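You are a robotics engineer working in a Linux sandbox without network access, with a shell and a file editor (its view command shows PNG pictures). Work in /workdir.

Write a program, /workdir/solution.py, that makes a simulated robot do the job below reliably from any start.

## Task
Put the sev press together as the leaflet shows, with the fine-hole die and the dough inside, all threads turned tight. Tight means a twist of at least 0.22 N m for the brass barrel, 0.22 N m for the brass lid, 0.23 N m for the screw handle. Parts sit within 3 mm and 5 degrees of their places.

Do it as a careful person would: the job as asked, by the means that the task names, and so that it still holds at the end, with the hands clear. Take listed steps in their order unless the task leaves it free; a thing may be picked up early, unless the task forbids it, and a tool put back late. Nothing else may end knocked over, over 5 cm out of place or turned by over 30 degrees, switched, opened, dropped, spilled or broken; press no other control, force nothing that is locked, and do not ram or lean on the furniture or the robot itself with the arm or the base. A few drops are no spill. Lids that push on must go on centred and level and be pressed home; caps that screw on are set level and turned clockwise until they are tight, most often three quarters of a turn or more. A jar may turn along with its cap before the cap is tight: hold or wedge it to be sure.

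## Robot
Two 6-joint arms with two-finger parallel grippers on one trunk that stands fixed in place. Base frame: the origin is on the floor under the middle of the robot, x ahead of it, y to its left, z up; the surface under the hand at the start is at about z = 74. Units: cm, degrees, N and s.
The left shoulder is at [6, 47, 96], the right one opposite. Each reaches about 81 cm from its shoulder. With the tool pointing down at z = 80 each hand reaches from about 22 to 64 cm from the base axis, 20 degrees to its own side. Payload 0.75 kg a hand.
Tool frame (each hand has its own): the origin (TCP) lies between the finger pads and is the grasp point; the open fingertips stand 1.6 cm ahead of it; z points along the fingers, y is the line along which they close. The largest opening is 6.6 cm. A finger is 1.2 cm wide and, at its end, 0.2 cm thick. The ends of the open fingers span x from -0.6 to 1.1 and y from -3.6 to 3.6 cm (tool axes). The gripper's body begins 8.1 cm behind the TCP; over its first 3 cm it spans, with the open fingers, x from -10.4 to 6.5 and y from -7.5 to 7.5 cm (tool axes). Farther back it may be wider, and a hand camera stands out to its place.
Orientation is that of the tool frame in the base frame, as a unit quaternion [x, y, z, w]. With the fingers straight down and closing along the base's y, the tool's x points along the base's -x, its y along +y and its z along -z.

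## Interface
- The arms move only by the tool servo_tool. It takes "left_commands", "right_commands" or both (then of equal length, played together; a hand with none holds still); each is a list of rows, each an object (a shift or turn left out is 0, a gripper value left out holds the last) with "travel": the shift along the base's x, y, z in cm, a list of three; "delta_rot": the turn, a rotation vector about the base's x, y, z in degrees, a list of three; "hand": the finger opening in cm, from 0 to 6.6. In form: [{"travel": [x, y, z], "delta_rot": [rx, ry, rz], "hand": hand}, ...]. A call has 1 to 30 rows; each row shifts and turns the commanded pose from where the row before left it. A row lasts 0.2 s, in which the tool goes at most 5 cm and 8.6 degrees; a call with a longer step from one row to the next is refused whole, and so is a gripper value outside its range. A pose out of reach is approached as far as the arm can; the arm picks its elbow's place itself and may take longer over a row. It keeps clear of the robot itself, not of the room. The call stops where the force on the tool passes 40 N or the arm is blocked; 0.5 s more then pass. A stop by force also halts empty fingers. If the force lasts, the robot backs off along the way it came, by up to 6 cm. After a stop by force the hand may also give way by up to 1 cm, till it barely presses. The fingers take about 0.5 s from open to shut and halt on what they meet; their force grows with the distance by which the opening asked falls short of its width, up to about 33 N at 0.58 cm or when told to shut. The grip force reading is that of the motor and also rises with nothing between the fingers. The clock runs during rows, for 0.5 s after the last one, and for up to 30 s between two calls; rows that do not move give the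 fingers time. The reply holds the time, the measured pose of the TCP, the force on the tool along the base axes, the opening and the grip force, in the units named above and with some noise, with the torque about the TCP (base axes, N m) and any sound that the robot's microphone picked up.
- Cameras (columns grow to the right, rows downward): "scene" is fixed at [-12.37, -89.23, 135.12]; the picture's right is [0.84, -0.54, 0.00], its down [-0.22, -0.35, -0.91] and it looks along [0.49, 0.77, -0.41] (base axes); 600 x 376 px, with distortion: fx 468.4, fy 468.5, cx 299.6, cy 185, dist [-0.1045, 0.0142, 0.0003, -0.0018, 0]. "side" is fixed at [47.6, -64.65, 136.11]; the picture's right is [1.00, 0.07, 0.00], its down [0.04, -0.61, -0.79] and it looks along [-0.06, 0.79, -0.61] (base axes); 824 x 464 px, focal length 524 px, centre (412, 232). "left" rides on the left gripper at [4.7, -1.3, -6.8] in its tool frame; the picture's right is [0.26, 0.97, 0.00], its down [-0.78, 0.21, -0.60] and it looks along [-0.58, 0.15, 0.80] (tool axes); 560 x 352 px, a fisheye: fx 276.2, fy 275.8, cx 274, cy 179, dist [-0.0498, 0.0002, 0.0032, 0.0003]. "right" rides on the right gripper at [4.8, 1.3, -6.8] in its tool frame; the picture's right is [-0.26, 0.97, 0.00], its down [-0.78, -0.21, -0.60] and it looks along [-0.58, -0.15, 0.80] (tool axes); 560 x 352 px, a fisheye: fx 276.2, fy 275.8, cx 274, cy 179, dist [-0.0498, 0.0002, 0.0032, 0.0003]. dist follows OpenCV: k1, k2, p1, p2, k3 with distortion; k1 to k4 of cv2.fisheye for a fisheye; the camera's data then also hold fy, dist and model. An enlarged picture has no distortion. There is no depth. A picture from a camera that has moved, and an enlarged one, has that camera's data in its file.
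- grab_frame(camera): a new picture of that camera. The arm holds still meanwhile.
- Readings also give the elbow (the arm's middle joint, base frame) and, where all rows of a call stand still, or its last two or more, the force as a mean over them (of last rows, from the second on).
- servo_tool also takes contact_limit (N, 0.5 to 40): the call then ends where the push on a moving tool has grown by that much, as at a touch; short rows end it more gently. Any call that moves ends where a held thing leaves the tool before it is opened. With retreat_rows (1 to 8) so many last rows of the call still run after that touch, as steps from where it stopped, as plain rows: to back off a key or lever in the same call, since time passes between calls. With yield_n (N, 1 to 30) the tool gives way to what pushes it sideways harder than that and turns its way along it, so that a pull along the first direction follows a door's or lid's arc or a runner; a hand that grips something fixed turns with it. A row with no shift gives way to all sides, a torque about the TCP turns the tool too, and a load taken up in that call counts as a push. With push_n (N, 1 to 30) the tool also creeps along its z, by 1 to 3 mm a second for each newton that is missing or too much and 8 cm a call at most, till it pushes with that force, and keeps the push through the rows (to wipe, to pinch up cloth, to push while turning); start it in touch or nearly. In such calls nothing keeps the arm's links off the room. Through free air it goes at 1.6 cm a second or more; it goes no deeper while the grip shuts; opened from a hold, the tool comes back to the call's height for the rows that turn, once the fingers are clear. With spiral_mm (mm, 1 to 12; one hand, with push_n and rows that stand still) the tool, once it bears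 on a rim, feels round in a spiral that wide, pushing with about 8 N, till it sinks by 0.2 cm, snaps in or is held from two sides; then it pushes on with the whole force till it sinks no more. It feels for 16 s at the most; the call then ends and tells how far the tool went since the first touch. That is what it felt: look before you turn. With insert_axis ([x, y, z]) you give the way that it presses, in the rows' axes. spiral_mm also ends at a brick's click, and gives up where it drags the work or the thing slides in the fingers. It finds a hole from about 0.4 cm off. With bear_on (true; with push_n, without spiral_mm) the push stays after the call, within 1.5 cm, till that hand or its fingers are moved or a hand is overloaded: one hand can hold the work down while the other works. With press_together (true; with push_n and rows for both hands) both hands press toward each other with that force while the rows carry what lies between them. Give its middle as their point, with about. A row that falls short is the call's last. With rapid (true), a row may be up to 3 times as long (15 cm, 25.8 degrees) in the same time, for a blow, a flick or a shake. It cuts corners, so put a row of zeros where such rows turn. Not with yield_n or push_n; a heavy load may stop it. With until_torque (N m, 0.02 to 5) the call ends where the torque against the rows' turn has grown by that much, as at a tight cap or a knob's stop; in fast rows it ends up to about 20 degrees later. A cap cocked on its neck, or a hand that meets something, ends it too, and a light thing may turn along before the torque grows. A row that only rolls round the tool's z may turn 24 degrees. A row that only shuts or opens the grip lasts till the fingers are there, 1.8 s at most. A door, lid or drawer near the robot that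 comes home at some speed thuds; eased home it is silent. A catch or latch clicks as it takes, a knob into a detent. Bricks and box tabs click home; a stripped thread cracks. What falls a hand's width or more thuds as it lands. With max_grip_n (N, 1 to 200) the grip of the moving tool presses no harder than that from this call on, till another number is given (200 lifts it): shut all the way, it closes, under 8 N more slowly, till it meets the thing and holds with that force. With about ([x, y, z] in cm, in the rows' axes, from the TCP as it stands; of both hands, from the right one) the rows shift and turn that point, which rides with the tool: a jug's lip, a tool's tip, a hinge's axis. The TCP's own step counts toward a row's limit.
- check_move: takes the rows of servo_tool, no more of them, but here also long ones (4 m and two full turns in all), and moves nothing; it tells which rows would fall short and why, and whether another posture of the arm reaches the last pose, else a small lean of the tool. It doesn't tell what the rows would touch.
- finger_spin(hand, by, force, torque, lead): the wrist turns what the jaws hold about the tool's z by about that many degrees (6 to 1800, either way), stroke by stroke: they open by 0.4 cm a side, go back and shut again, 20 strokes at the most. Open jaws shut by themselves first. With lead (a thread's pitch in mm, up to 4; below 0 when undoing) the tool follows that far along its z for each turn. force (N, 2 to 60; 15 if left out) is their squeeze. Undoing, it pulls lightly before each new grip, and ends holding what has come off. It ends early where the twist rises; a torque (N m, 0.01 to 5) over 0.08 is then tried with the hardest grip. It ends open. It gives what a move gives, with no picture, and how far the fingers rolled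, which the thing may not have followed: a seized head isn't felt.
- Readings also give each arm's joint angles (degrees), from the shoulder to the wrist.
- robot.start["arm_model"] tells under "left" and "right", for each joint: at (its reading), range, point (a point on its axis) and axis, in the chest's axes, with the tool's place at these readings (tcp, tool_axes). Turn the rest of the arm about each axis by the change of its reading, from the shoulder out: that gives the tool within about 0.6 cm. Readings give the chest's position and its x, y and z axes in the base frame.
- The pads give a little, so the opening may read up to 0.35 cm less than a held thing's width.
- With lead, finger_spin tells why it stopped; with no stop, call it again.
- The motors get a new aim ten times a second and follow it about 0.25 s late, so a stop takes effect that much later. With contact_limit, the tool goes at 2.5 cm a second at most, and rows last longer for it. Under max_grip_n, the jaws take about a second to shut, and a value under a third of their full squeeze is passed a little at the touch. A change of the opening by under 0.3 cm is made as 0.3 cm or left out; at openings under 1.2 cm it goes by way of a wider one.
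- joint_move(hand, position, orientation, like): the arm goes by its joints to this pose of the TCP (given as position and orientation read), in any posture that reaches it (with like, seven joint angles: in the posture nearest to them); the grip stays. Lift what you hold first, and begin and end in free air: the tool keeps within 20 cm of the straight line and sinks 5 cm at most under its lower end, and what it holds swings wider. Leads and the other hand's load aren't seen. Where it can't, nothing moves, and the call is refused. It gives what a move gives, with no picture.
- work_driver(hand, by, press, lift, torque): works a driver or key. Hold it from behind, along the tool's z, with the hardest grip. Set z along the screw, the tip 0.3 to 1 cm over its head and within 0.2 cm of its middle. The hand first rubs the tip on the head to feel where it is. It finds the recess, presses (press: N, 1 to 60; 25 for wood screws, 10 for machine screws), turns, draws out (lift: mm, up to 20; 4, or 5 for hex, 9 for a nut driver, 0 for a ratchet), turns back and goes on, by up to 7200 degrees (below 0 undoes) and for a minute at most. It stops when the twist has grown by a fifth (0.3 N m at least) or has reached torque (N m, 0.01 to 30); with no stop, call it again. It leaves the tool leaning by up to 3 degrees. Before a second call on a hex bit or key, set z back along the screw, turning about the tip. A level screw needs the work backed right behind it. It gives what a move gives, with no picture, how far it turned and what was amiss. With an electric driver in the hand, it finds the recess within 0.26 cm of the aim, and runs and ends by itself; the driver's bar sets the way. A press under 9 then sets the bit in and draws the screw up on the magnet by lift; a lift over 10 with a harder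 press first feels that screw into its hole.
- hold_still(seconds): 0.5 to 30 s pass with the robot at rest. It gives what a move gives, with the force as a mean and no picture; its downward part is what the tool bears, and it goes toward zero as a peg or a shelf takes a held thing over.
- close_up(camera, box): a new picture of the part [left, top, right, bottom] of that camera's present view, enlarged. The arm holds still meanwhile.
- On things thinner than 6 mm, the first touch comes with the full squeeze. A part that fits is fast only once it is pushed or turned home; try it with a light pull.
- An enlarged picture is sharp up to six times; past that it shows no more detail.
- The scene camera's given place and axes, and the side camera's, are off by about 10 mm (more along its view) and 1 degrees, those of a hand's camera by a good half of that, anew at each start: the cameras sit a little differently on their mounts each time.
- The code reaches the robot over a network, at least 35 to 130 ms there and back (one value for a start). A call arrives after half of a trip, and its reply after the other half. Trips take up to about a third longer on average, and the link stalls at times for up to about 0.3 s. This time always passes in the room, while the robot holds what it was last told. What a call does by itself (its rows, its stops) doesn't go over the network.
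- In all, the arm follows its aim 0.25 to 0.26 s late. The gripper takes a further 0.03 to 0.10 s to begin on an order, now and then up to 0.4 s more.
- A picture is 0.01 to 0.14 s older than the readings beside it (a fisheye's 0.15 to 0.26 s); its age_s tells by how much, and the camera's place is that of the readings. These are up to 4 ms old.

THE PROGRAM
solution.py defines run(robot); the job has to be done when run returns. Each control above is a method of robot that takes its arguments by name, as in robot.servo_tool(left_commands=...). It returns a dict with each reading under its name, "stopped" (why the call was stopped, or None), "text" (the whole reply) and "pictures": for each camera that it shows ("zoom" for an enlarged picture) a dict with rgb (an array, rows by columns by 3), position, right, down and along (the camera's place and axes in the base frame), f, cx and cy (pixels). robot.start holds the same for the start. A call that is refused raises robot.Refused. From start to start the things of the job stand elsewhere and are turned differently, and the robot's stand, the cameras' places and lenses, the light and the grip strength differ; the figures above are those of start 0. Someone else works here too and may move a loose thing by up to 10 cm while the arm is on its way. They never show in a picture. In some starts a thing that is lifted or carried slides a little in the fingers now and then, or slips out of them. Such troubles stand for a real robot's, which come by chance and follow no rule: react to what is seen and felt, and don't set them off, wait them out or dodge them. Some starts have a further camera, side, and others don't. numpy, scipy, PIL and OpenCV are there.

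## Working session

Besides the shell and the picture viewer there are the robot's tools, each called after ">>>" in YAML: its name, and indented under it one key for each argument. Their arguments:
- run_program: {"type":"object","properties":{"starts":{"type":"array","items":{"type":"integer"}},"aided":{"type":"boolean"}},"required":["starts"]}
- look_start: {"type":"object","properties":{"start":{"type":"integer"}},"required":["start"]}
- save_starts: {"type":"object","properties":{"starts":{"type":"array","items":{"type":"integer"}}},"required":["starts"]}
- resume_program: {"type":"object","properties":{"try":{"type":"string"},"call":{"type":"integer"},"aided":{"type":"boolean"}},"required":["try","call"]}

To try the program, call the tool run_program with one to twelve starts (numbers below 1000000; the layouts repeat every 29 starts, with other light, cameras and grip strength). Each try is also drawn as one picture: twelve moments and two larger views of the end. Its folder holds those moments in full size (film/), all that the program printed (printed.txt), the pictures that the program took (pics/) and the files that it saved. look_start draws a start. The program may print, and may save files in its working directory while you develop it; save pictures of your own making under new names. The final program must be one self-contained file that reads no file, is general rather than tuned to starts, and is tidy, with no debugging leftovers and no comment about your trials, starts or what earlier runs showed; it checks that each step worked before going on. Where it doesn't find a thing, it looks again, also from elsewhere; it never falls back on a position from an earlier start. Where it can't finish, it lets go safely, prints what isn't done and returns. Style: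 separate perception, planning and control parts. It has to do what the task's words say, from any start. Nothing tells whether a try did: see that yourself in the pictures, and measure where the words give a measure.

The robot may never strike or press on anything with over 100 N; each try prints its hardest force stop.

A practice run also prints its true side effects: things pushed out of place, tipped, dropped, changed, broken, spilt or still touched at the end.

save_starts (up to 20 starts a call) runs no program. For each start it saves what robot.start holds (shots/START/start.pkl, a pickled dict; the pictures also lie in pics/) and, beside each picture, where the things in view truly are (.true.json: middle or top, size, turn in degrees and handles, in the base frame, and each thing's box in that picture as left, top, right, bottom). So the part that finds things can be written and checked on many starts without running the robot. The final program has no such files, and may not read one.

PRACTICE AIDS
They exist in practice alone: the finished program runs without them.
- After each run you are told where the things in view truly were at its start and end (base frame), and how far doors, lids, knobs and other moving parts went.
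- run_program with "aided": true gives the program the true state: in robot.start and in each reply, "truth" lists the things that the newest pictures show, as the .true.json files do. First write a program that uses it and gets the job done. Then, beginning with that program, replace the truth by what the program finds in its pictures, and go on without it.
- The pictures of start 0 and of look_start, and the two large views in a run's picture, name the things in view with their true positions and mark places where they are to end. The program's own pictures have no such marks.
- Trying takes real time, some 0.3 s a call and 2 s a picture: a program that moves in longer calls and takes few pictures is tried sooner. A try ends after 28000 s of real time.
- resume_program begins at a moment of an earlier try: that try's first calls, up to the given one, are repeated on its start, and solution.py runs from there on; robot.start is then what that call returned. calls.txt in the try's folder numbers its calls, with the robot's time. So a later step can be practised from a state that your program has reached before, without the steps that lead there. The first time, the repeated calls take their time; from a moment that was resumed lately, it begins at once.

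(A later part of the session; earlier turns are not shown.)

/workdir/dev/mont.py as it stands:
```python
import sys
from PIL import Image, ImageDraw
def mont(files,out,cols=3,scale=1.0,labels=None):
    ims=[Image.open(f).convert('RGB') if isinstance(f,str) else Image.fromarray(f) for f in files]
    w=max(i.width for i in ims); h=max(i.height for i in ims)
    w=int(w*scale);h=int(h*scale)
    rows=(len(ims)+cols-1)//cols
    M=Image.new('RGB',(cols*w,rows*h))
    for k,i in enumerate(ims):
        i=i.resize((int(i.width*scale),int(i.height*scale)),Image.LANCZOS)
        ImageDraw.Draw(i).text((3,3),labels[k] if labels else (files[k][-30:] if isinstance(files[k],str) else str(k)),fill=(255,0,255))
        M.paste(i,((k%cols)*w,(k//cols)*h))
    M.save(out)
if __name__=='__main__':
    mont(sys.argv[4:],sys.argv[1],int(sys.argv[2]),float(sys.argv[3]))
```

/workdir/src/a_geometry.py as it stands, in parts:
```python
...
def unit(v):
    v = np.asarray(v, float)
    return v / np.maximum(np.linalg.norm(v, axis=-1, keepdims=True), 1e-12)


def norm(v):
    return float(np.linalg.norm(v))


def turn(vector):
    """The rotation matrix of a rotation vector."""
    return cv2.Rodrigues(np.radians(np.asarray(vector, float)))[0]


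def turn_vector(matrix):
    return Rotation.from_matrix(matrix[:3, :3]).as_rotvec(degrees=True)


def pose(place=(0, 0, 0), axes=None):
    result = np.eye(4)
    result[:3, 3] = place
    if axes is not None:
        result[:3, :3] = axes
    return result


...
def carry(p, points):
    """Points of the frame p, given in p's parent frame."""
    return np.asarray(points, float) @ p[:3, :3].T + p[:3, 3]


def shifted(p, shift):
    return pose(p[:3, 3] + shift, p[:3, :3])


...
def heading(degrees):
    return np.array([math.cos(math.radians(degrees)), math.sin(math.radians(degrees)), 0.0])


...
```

View /tmp/m.png

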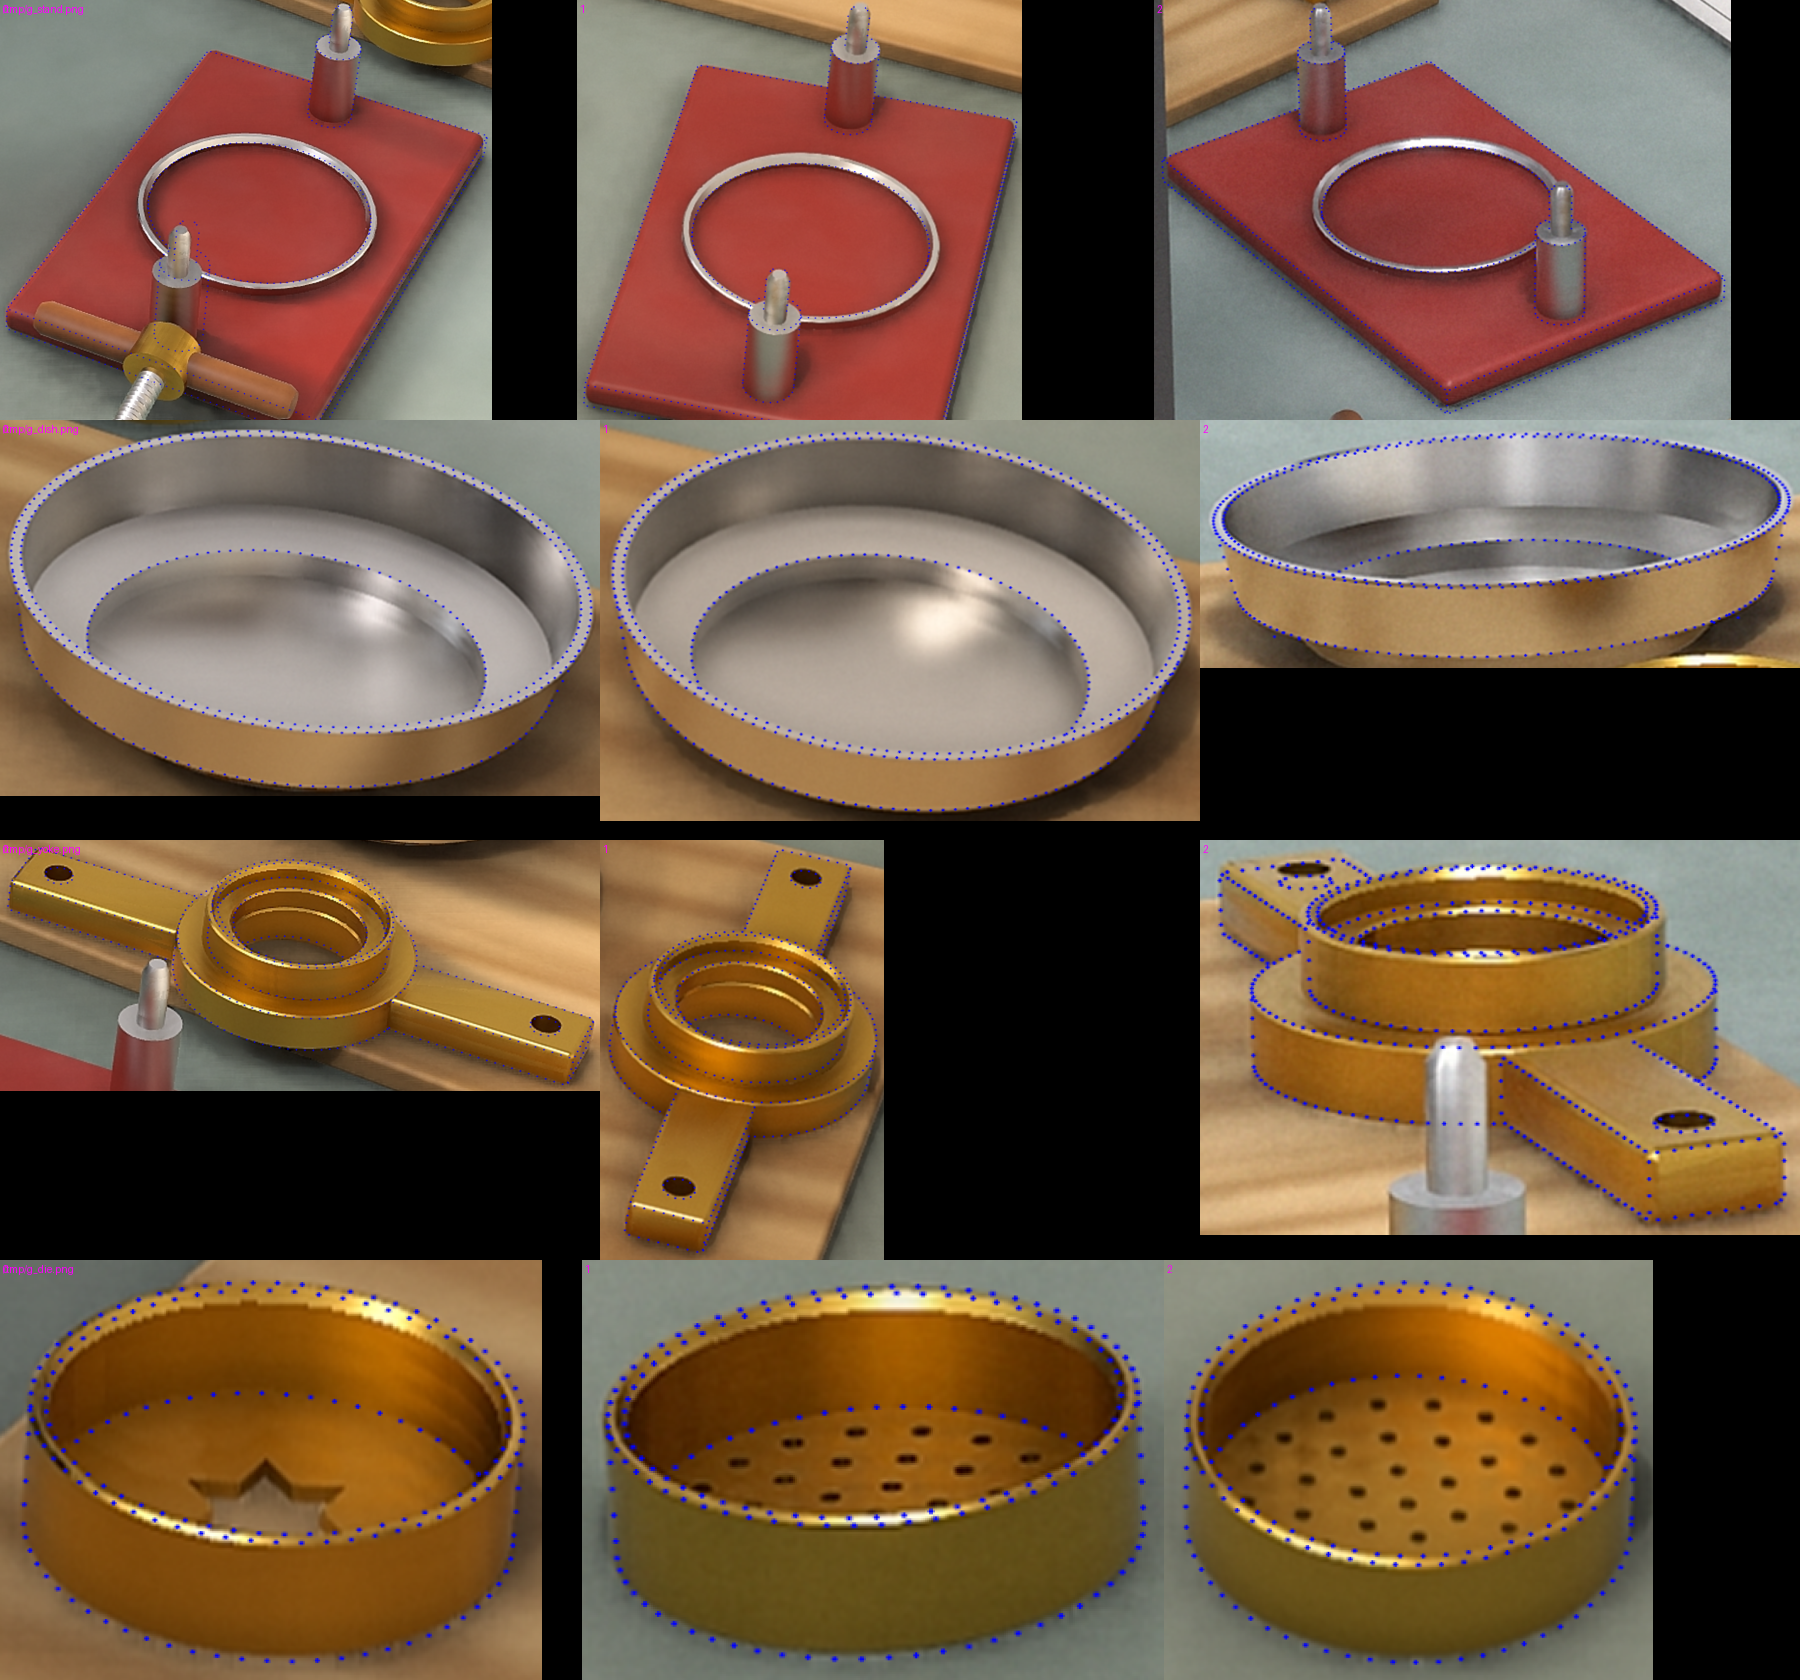

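View /tmp/m2.png

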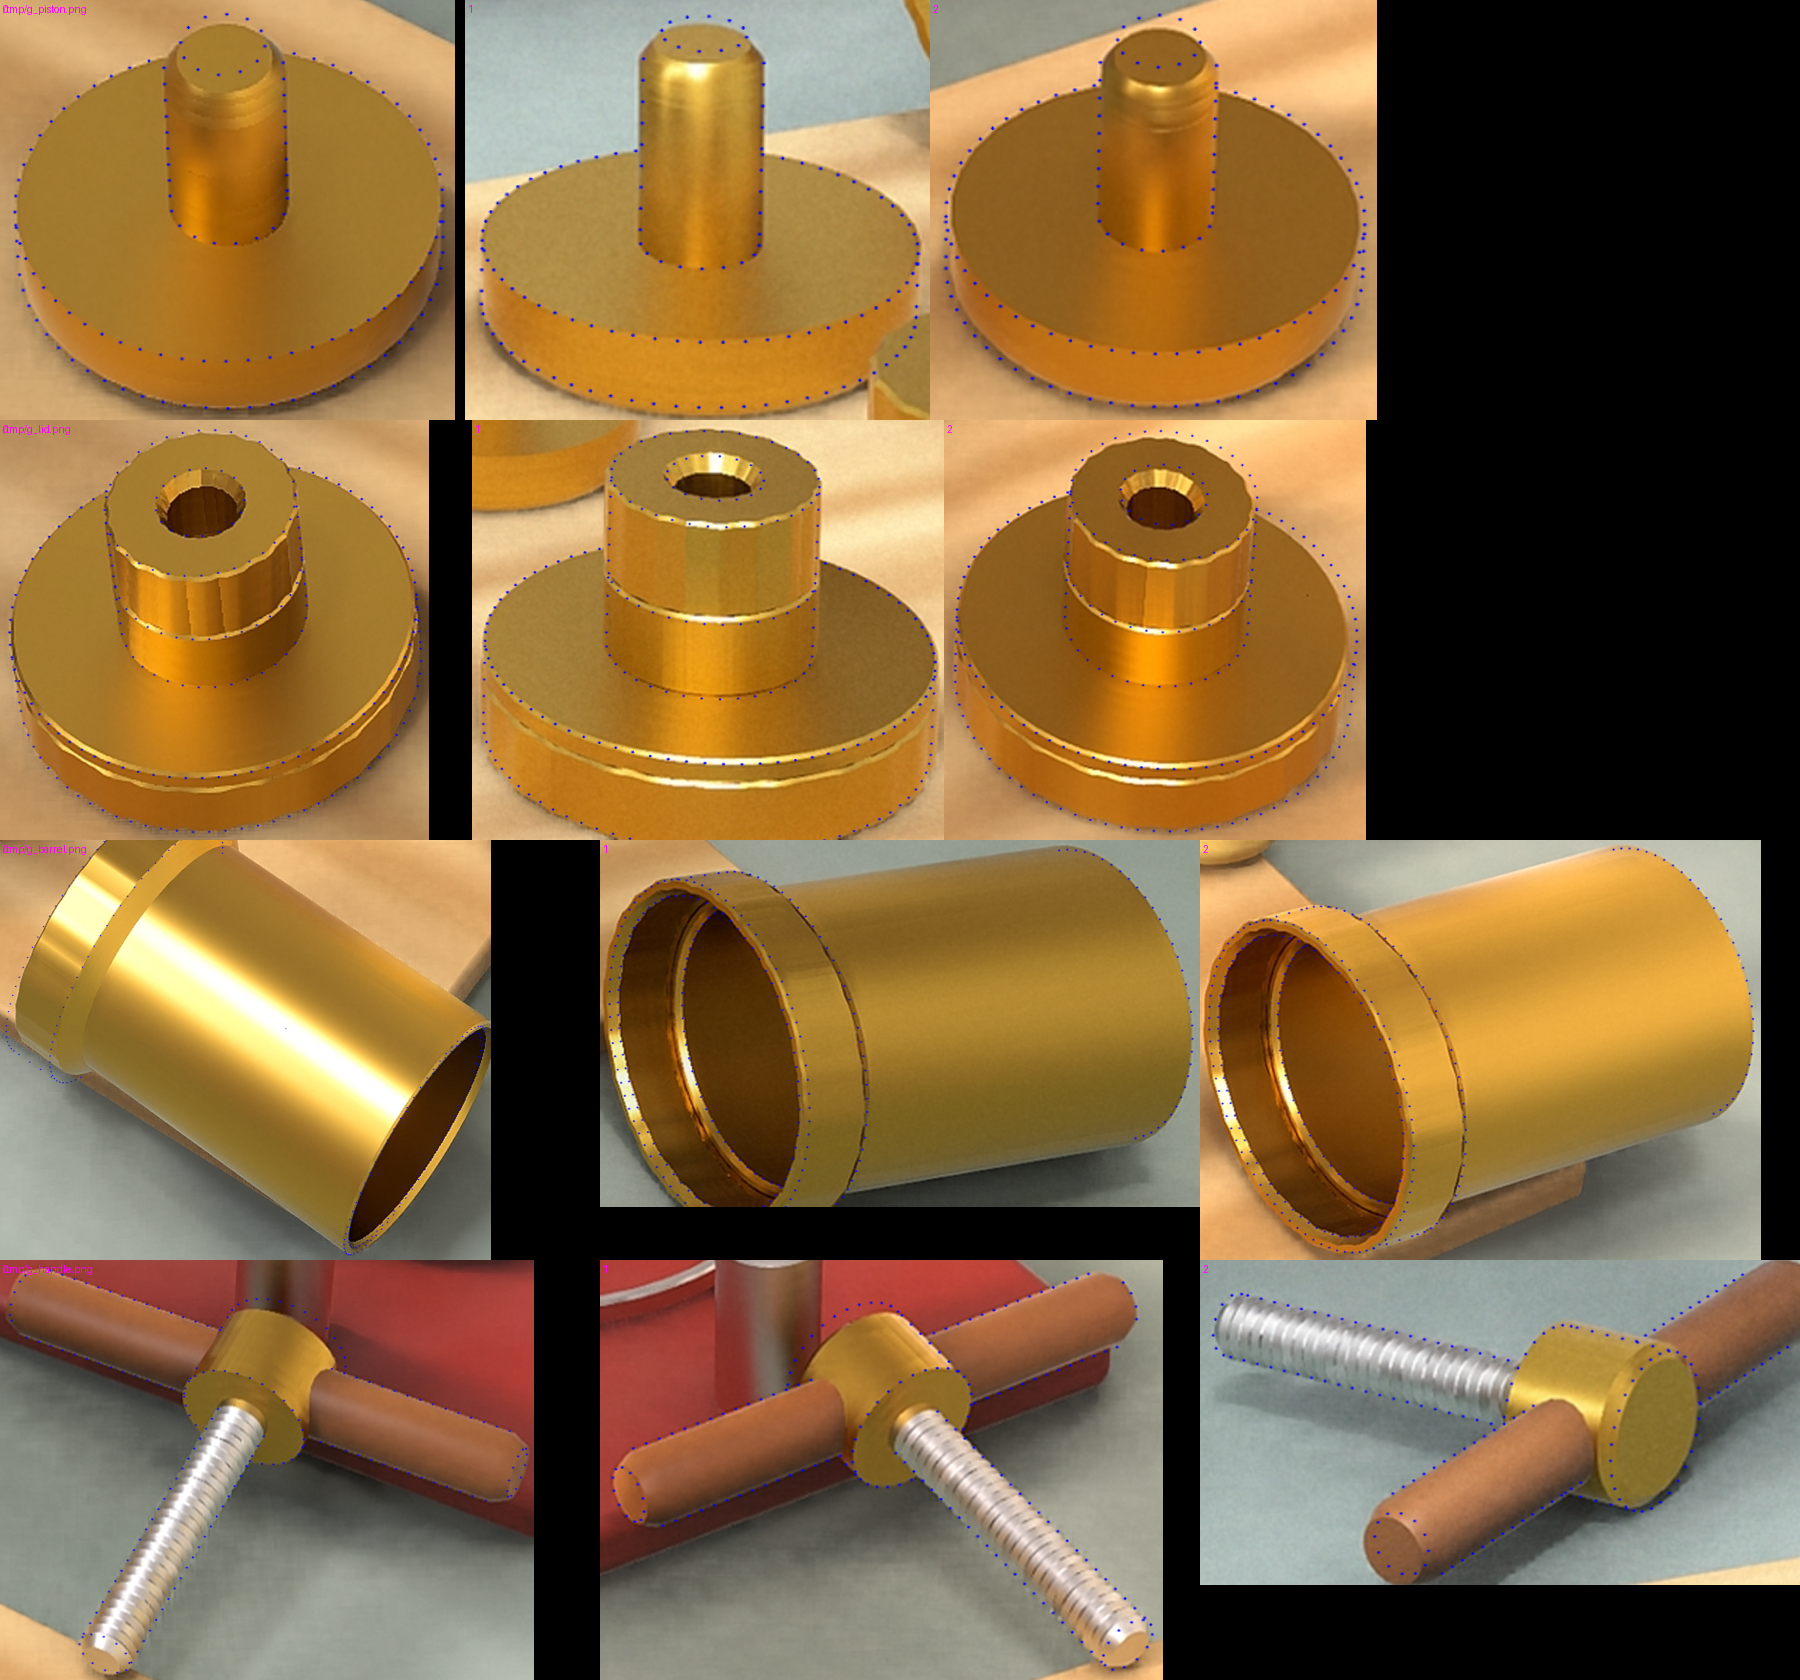

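```bash
cd /workdir
cat > src/b_kinematics.py <<'E'
from a_geometry import *  # DEV

# ======================================================================================
# Kinematics of one arm.
# ======================================================================================

JOINTS = [0, 1, 3, 4, 5, 6]


class Chain:
    """The six moving joints of an arm, from the robot's own description."""

    def __init__(self, start, side):
        model = start['arm_model'][side]
        chest = pose(start['chest position'], np.array(start['chest axes']).T)
        self.zero = np.array(model['at'])[JOINTS]
        self.low, self.high = np.array(model['range'])[JOINTS].T
        self.points = carry(chest, np.array(model['point'])[JOINTS])
        self.axes = unit(np.array(model['axis'])[JOINTS]) @ chest[:3, :3].T
        axes = Rotation.from_matrix(np.array(model['tool_axes']).T).as_matrix()
        self.tool = chest @ pose(model['tcp'], axes)
        self.shoulder = self.points[1]

    def links(self, q):
        """The tool's pose, and a point and the axis of each joint."""
        r, t = np.eye(3), np.zeros(3)
        points, axes = np.empty((6, 3)), np.empty((6, 3))
        for i in range(6):
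            points[i], axes[i] = r @ self.points[i] + t, r @ self.axes[i]
            r = r @ turn(self.axes[i] * (q[i] - self.zero[i]))
            t = points[i] - r @ self.points[i]
        return pose(t, r) @ self.tool, points, axes

    def forward(self, q):
        return self.links(q)[0]

    def jacobian(self, q):
        """The tool's pose, and its shift (cm) and turn (degrees) per degree of each joint."""
        tool, points, axes = self.links(q)
        return tool, np.vstack([np.radians(np.cross(axes, tool[:3, 3] - points)).T, axes.T])

    def solve(self, goal, seed):
        """The joint angles next to the seed that reach the goal, or None. Ranges aren't checked."""
        q = np.array(seed, float)
        for _ in range(40):
            tool, jacobian = self.jacobian(q)
            error = np.r_[goal[:3, 3] - tool[:3, 3], turn_vector(goal[:3, :3] @ tool[:3, :3].T)]
            if norm(error) < 0.02:
                return q
            step = np.linalg.solve(jacobian.T @ jacobian + 1e-4 * np.eye(6), jacobian.T @ error)
            q += step * min(1.0, 25 / max(np.abs(step).max(), 1e-9))
        return None

    def margin(self, q):
        """How far the joints are from their nearest end."""
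        return float(min((q - self.low).min(), (self.high - q).min()))
E
cat > dev/basic.py <<'E'
import sys,pickle
sys.path.insert(0,'/workdir/src')
from b_kinematics import *
DOWN=np.diag([-1.,1,-1])
def rpose(r,h): return pose(r[h+'_position'],Rotation.from_quat(r[h+'_orientation']).as_matrix())
class A:
    def __init__(s,robot,h):
        s.robot=robot;s.h=h;s.ch=Chain(robot.start,h);s.r=robot.start;s.cmd=rpose(s.r,h); s.qc=s.q
    @property
    def q(s): return np.array(s.r[s.h+'_joint angles'])[JOINTS]
    @property
    def T(s): return rpose(s.r,s.h)
    def rows(s,Ts):
        rows=[]
        for T in Ts:
            rows.append(dict(travel=(T[:3,3]-s.cmd[:3,3]).tolist(),delta_rot=turn_vector(T[:3,:3]@s.cmd[:3,:3].T).tolist())); s.cmd=T
        return rows
    def send(s,rows,**k):
        for i in range(0,len(rows),30):
            s.r=s.robot.servo_tool(**{s.h+'_commands':rows[i:i+30]},**k)
            if s.r['stopped']: print('STOP',s.r['stopped']);break
        return s.r
    def line(s,T,v=3,w=7,**k):
        d=T[:3,3]-s.cmd[:3,3]; rv=turn_vector(T[:3,:3]@s.cmd[:3,:3].T); n=max(1,int(np.ceil(max(norm(d)/v,norm(rv)/w))))
        T0=s.cmd
        return s.send(s.rows([pose(T0[:3,3]+d*i/n,turn(rv*i/n)@T0[:3,:3]) for i in range(1,n+1)])+[{}],**k)
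    def joints(s,q):
        q0=s.q; n=2
        while True:
            Ts=[s.ch.forward(q0+(q-q0)*i/n) for i in range(1,n+1)]; P=[s.cmd]+Ts
            if all(norm(a[:3,3]-b[:3,3])<4.5 and norm(turn_vector(a[:3,:3]@b[:3,:3].T))<8.3 for a,b in zip(P,P[1:])): break
            n+=1
        return s.send(s.rows(Ts)+[{}])
    def grip(s,o,**k): return s.send([{'hand':o},{}],**k)
E
cat > solution.py <<'E'
import sys; sys.path.insert(0,'/workdir/dev')
from basic import *
def run(robot):
    rng=np.random.default_rng(0)
    tr={t['name']:t for t in robot.start['truth']}
    S=np.array(tr['press stand']['centre']); arms={h:A(robot,h) for h in('left','right')}
    park=lambda a: a.line(pose([30,38 if a.h=='left' else -38,108],DOWN))
    out=[]
    for a in arms.values(): park(a)
    for h,a in arms.items():
        B=np.array(tr['die board' if h=='left' else 'barrel board']['centre']); n=0
        while n<32:
            c=(S if n<16 else B)+np.r_[rng.uniform(-6,4,2),0]; 
            tilt=rng.uniform(15,45) if n%16>=10 else 0
            R=turn(tilt*heading(rng.uniform(0,360)))@turn(rng.uniform(-110,110)*Z)@DOWN
            T=pose(np.r_[c[:2],77]-R[:,2]*rng.uniform(14,24),R)
            if T[2,3]<90 or T[0,3]>S[0]+8: continue
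            q=a.ch.solve(T,a.q)
            if q is None or a.ch.margin(q)<8 or q[4]<25 or abs(q[3])>80: continue
            if min(a.ch.forward(a.q+(q-a.q)*u)[2,3] for u in np.linspace(0,1,9))<88: continue
            r=a.joints(q); n+=1
            p=robot.grab_frame(camera=h)['pictures'][h]
            out.append((h,{k:v for k,v in r.items() if k!='pictures'},p,a.cmd))
            print(h,np.round(a.T[:3,3]-T[:3,3],2),np.round(a.q-q,1),np.round(a.ch.forward(a.q)[:3,3]-a.T[:3,3],2))
        a.line(shifted(a.cmd,6*Z)); a.joints(a.ch.solve(pose([30,38 if a.h=='left' else -38,108],DOWN),a.ch.zero))
    pickle.dump((robot.start,out),open('cal.pkl','wb'))
E
```

```text
(no output)
```

>>> run_program:
  starts: [4,6,22]
  aided: true

```text
start 4: the simulator could not run this start; take another

start 6: the simulator could not run this start; take another

start 22: the simulator could not run this start; take another
```

```bash
cd /workdir; head -20 runs/008_start4/printed.txt; python3 dev/mont.py /tmp/m.png 4 0.8 $(ls runs/008_start4/pics/*{left,right}.png | awk 'NR%5==3' | head -12)
```

```text
left [-0.06  0.27 -0.13] [-0.6 -0.1  0.5  1.2  0.3 -0.1] [-0.04 -0.    0.  ]
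left [-0.34 -0.15 -0.13] [ 0.6 -0.   0.4 -0.5  0.1 -0.3] [-0.01 -0.   -0.04]
left [ 0.25  0.27 -0.36] [-0.7  0.7 -0.8  1.2  0.6  0. ] [-0.05 -0.04  0.05]
left [-0.34 -0.12 -1.32] [ 0.7  2.  -1.3 -1.1  1.3 -0.1] [-0.04  0.01  0.01]
left [ 0.18  0.28 -1.26] [-0.8  2.6 -2.4  1.3  2.3 -0. ] [-0.03 -0.    0.01]
left [ 0.19  0.31 -0.15] [-0.1  0.5 -0.8 -0.6  0.9 -0.2] [-0.02  0.    0.05]
left [-0.24  0.05 -0.2 ] [ 0.5  1.6 -2.7 -1.2  2.2  0. ] [0.03 0.   0.01]
left [ 0.19  0.24 -0.05] [-0.8  4.1 -7.8  1.5  5.1  0.4] [-0.07 -0.03 -0.  ]
left [ 0.18  0.33 -0.15] [-0.   0.8 -1.4 -1.   1.1 -0.3] [ 0.01 -0.01  0.04]
left [-0.07 -0.32 -1.15] [ 0.2  0.9  0.4  0.2 -0.6  0.6] [-0.03  0.02  0.04]
left [-0.09 -0.11 -0.51] [-0.   0.8 -0.   0.5  0.4  0.4] [-0.05 -0.02  0.01]
left [-0.2   0.26  0.  ] [-0.1 -1.1  1.6  0.7 -1.1 -1. ] [-0.01  0.01  0.02]
left [-0.07 -0.1  -0.69] [-0.4  1.6 -1.4  1.2  2.3 -0.7] [-0.06  0.01 -0.02]
left [-0.15 -0.24 -0.42] [-0.4  1.3 -1.4  2.1  2.4 -1.9] [-0.04  0.    0.03]
left [-0.17 -0.17 -0.22] [ 0.1  0.3  0.1  1.   0.1 -1.1] [-0.02 -0.02  0.02]
left [-0.57 -0.01 -0.11] [-0.1  0.6 -0.9  1.   2.8  0. ] [-0.06 -0.01  0.  ]
left [-0.36 -0.09 -0.5 ] [-0.4  1.1 -0.9  1.6  2.  -1. ] [-0.02 -0.05  0.02]
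left [ 0.25  0.11 -0.15] [-0.2  0.5 -0.4 -0.1  0.2 -0.5] [-0.03 -0.   -0.  ]
left [-0.08  0.4   0.04] [-0.9 -0.4  0.5  1.1  0.2 -0.1] [-0.04  0.02 -0.  ]
left [-0.49 -0.06 -0.03] [ 0.4 -0.6  1.  -0.3  0.  -0. ] [-0.02  0.    0.02]
```

View /tmp/m.png

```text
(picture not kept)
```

```bash
cd /workdir; for s in 4 6 22; do echo "== $s"; ls runs/008_start$s; wc -l runs/008_start$s/printed.txt; tail -n 3 runs/008_start$s/printed.txt; ls -l --time-style=full-iso runs/008_start$s/pics | tail -n 2; done; ps aux --sort=-%cpu | head -5
```

```text
== 4
pics
printed.txt
solution.py
32 runs/008_start4/printed.txt
left [ 0.09 -0.11 -1.06] [-0.1  1.3 -0.3  0.2 -0.2 -0.2] [-0.    0.03  0.01]
left [-0.03 -0.27  0.26] [-0.4  0.2 -0.9 -1.2  2.3  1.4] [-0.06  0.02 -0.01]
left [-0.4   0.21  0.13] [-0.7 -0.9  1.   1.   0.1 -0.6] [-0.03 -0.    0.  ]
-rw-r--r-- 1 agent agent    273 1970-01-01 00:00:00.000000000 +0000 081_left.json
-rw-r--r-- 1 agent agent 242104 1970-01-01 00:00:00.000000000 +0000 081_left.png
== 6
pics
printed.txt
solution.py
32 runs/008_start6/printed.txt
left [0.19 1.76 1.17] [-2.4 -2.3  1.   0.6  0.9  3.3] [-0.02  0.    0.02]
left [0.28 1.35 1.31] [-2.9 -0.1 -2.8 -1.5  4.   5.8] [-0.   -0.01  0.06]
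left [0.09 1.66 1.16] [-1.5  0.2 -2.5 -1.6  3.4  4.5] [-0.04  0.03 -0.02]
-rw-r--r-- 1 agent agent    271 1970-01-01 00:00:00.000000000 +0000 099_left.json
-rw-r--r-- 1 agent agent 247669 1970-01-01 00:00:00.000000000 +0000 099_left.png
== 22
pics
printed.txt
solution.py
42 runs/008_start22/printed.txt
right [ 0.09 -0.29 -0.43] [ 0.2  1.4 -1.9 -1.4  1.6 -0.4] [ 0.03 -0.03 -0.03]
right [-0.4  -0.18 -0.24] [-0.2  3.5 -6.5  1.4  4.7  0.5] [-0.01 -0.01 -0.04]
right [ 0.07 -0.16  0.25] [  -0.7    7.1  -14.5    1.6    9.4 -103.9] [-0.   -0.01 -0.03]
-rw-r--r-- 1 agent agent    267 1970-01-01 00:00:00.000000000 +0000 110_right.json
-rw-r--r-- 1 agent agent 258733 1970-01-01 00:00:00.000000000 +0000 110_right.png
USER       PID %CPU %MEM    VSZ   RSS TTY      STAT START   TIME COMMAND
root         1  0.2  0.3  64756 12824 ?        S<Ll 03:01   1:04 /process_api --firecracker-init --addr 0.0.0.0:2024 --max-ws-buffer-size 32768 --block-local-connections --log-vsock-port 5002 --control-vsock-port 5001 --listen-vsock-port 2024 --tcp-readiness-only --auth-required
root        11  0.0  0.0      0     0 ?        I    03:01   0:02 [kworker/0:1-virtio_vsock]
root        47  0.0  0.0      0     0 ?        I    03:01   0:01 [kworker/1:1-events]
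```

```bash
cd /workdir
cat > dev/watchdog.py <<'E'
"""Kills the program if it goes too long without a robot call, or runs too long in all."""
import threading,time,os,sys,faulthandler
class Guard:
    def __init__(s,robot,idle=120,total=1500,calls=2500):
        s._r=robot;s._t=s._t0=time.time();s._n=0;s._max=calls;s._in=False
        def watch():
            while True:
                time.sleep(2)
                if (not s._in and time.time()-s._t>idle) or time.time()-s._t0>total:
                    print('WATCHDOG',flush=True); faulthandler.dump_traceback(file=sys.stdout); os._exit(3)
        threading.Thread(target=watch,daemon=True).start()
    def __getattr__(s,k):
        v=getattr(s._r,k)
        if k in('start','Refused'): return v
        def f(**a):
            s._n+=1
            if s._n>s._max: print('WATCHDOG calls',flush=True); os._exit(3)
            s._in=True
            try: return v(**a)
            finally: s._t=time.time(); s._in=False
        return f
E
tail -n 11 runs/008_start22/printed.txt; grep -n -B1 -A1 STOP runs/008_start*/printed.txt; sed -n 8,24p runs/008_start6/printed.txt; cat runs/008_start4/pics/081_left.json; ls runs/008_start4/pics | head -20
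```

```text
left [-0.1  0.2 -0.4] [ 0.3  1.2 -0.2 -0.6  1.  -0.3] [-0.02 -0.02  0.01]
right [-0.31 -0.28 -0.32] [-0.3 -1.4  3.4  1.3 -1.2  0. ] [0.03 0.   0.03]
right [-0.09 -0.28 -0.23] [-0.5  0.3 -0.1  1.4  0.9  0.5] [ 0.02 -0.01  0.01]
right [ 0.01 -0.36 -1.33] [ 0.1  0.4  1.7 -0.6 -0.6 -0.3] [-0.02  0.01  0.04]
right [-0.14 -0.11 -0.46] [ 0.1 -3.2  7.1 -0.1 -4.   0.7] [ 0.03 -0.05  0.  ]
right [ 0.03 -0.31 -1.23] [ 0.2 -0.   2.4 -1.  -1.3  0.1] [-0.03  0.03  0.02]
right [-0.44 -0.11 -0.31] [-0.1  0.   0.7  1.2  0.3  0.3] [ 0.02  0.01 -0.05]
right [-0.11 -0.19 -0.62] [-0.5  2.9 -4.5  1.4  3.4  0.2] [ 0.02 -0.01  0.03]
right [ 0.09 -0.29 -0.43] [ 0.2  1.4 -1.9 -1.4  1.6 -0.4] [ 0.03 -0.03 -0.03]
right [-0.4  -0.18 -0.24] [-0.2  3.5 -6.5  1.4  4.7  0.5] [-0.01 -0.01 -0.04]
right [ 0.07 -0.16  0.25] [  -0.7    7.1  -14.5    1.6    9.4 -103.9] [-0.   -0.01 -0.03]
left [-0.04  1.41  0.93] [-1.2 -3.   3.6  0.6 -0.2  4.5] [-0.01  0.01  0.04]
left [0.22 1.4  0.9 ] [-1.6 -1.3  0.8  1.2  1.9  4.8] [0.01 0.01 0.  ]
left [0.5  1.75 0.23] [-2.2 -1.3  1.8  1.1  0.8  3.4] [0.02 0.02 0.02]
left [0.19 1.32 0.53] [-1.8 -1.1  0.4  1.3  2.1  2.7] [-0.05  0.02  0.  ]
left [0.1  1.5  1.09] [-1.5 -1.1 -0.5 -0.6  2.1  5.6] [-0.   -0.04  0.02]
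left [0.38 1.78 0.46] [-2.3 -0.4 -0.2 -0.5  2.1  6.1] [-0.01 -0.01 -0.05]
left [0.44 1.7  1.05] [-1.2 -0.9 -0.2 -0.9  2.7  3.9] [-0.02 -0.02  0.01]
left [0.32 1.32 0.67] [-2.  -0.4 -0.9  0.4  2.6  4.4] [ 0.04 -0.02  0.07]
left [0.38 1.78 0.97] [-1.5 -0.8 -0.7 -1.4  2.6  5.6] [-0.01  0.06 -0.05]
left [0.38 1.1  0.64] [-1.5  0.5 -1.9 -0.   2.4  4.4] [-0.01  0.03  0.01]
left [0.59 1.5  1.12] [-3.2  0.9 -3.3  1.1  4.7  3. ] [-0.01  0.01  0.01]
left [0.35 1.29 1.77] [-2.5 -1.5 -1.6  1.   3.1  2.1] [-0.07 -0.01 -0.02]
left [0.   1.84 1.25] [-1.9 -1.3 -0.6 -1.1  3.1  4.2] [-0.03  0.01 -0.01]
left [0.06 1.73 1.14] [-2.3 -1.6  0.1  0.5  1.7  3.9] [0.01 0.01 0.04]
left [0.13 1.26 0.45] [-2.3  1.  -2.3  1.2  3.4  3.5] [ 0.02 -0.01 -0.01]
left [0.36 1.74 1.43] [-1.8 -0.7 -1.8 -1.2  3.4  4.3] [-0.06  0.01  0.02]
left [0.54 1.32 1.09] [-2.  -0.1 -1.9 -0.4  1.9  4. ] [-0.01 -0.03 -0.01]
{"position": [35.41, 37.46, 102.89], "right": [-0.3615, 0.8635, -0.3518], "down": [0.6408, 0.5042, 0.5789], "along": [0.6772, -0.0162, -0.7355], "f": 276.2, "cx": 274.0, "cy": 179.0, "fy": 275.8, "dist": [-0.0498, 0.0002, 0.0032, 0.0003], "model": "fisheye", "age_s": 0.18}000_left.json
000_left.png
000_right.json
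000_right.png
000_scene.json
000_scene.png
000_side.json
000_side.png
005_left.json
005_left.png
007_left.json
007_left.png
010_left.json
010_left.png
012_left.json
012_left.png
015_left.json
015_left.png
017_left.json
017_left.png
```

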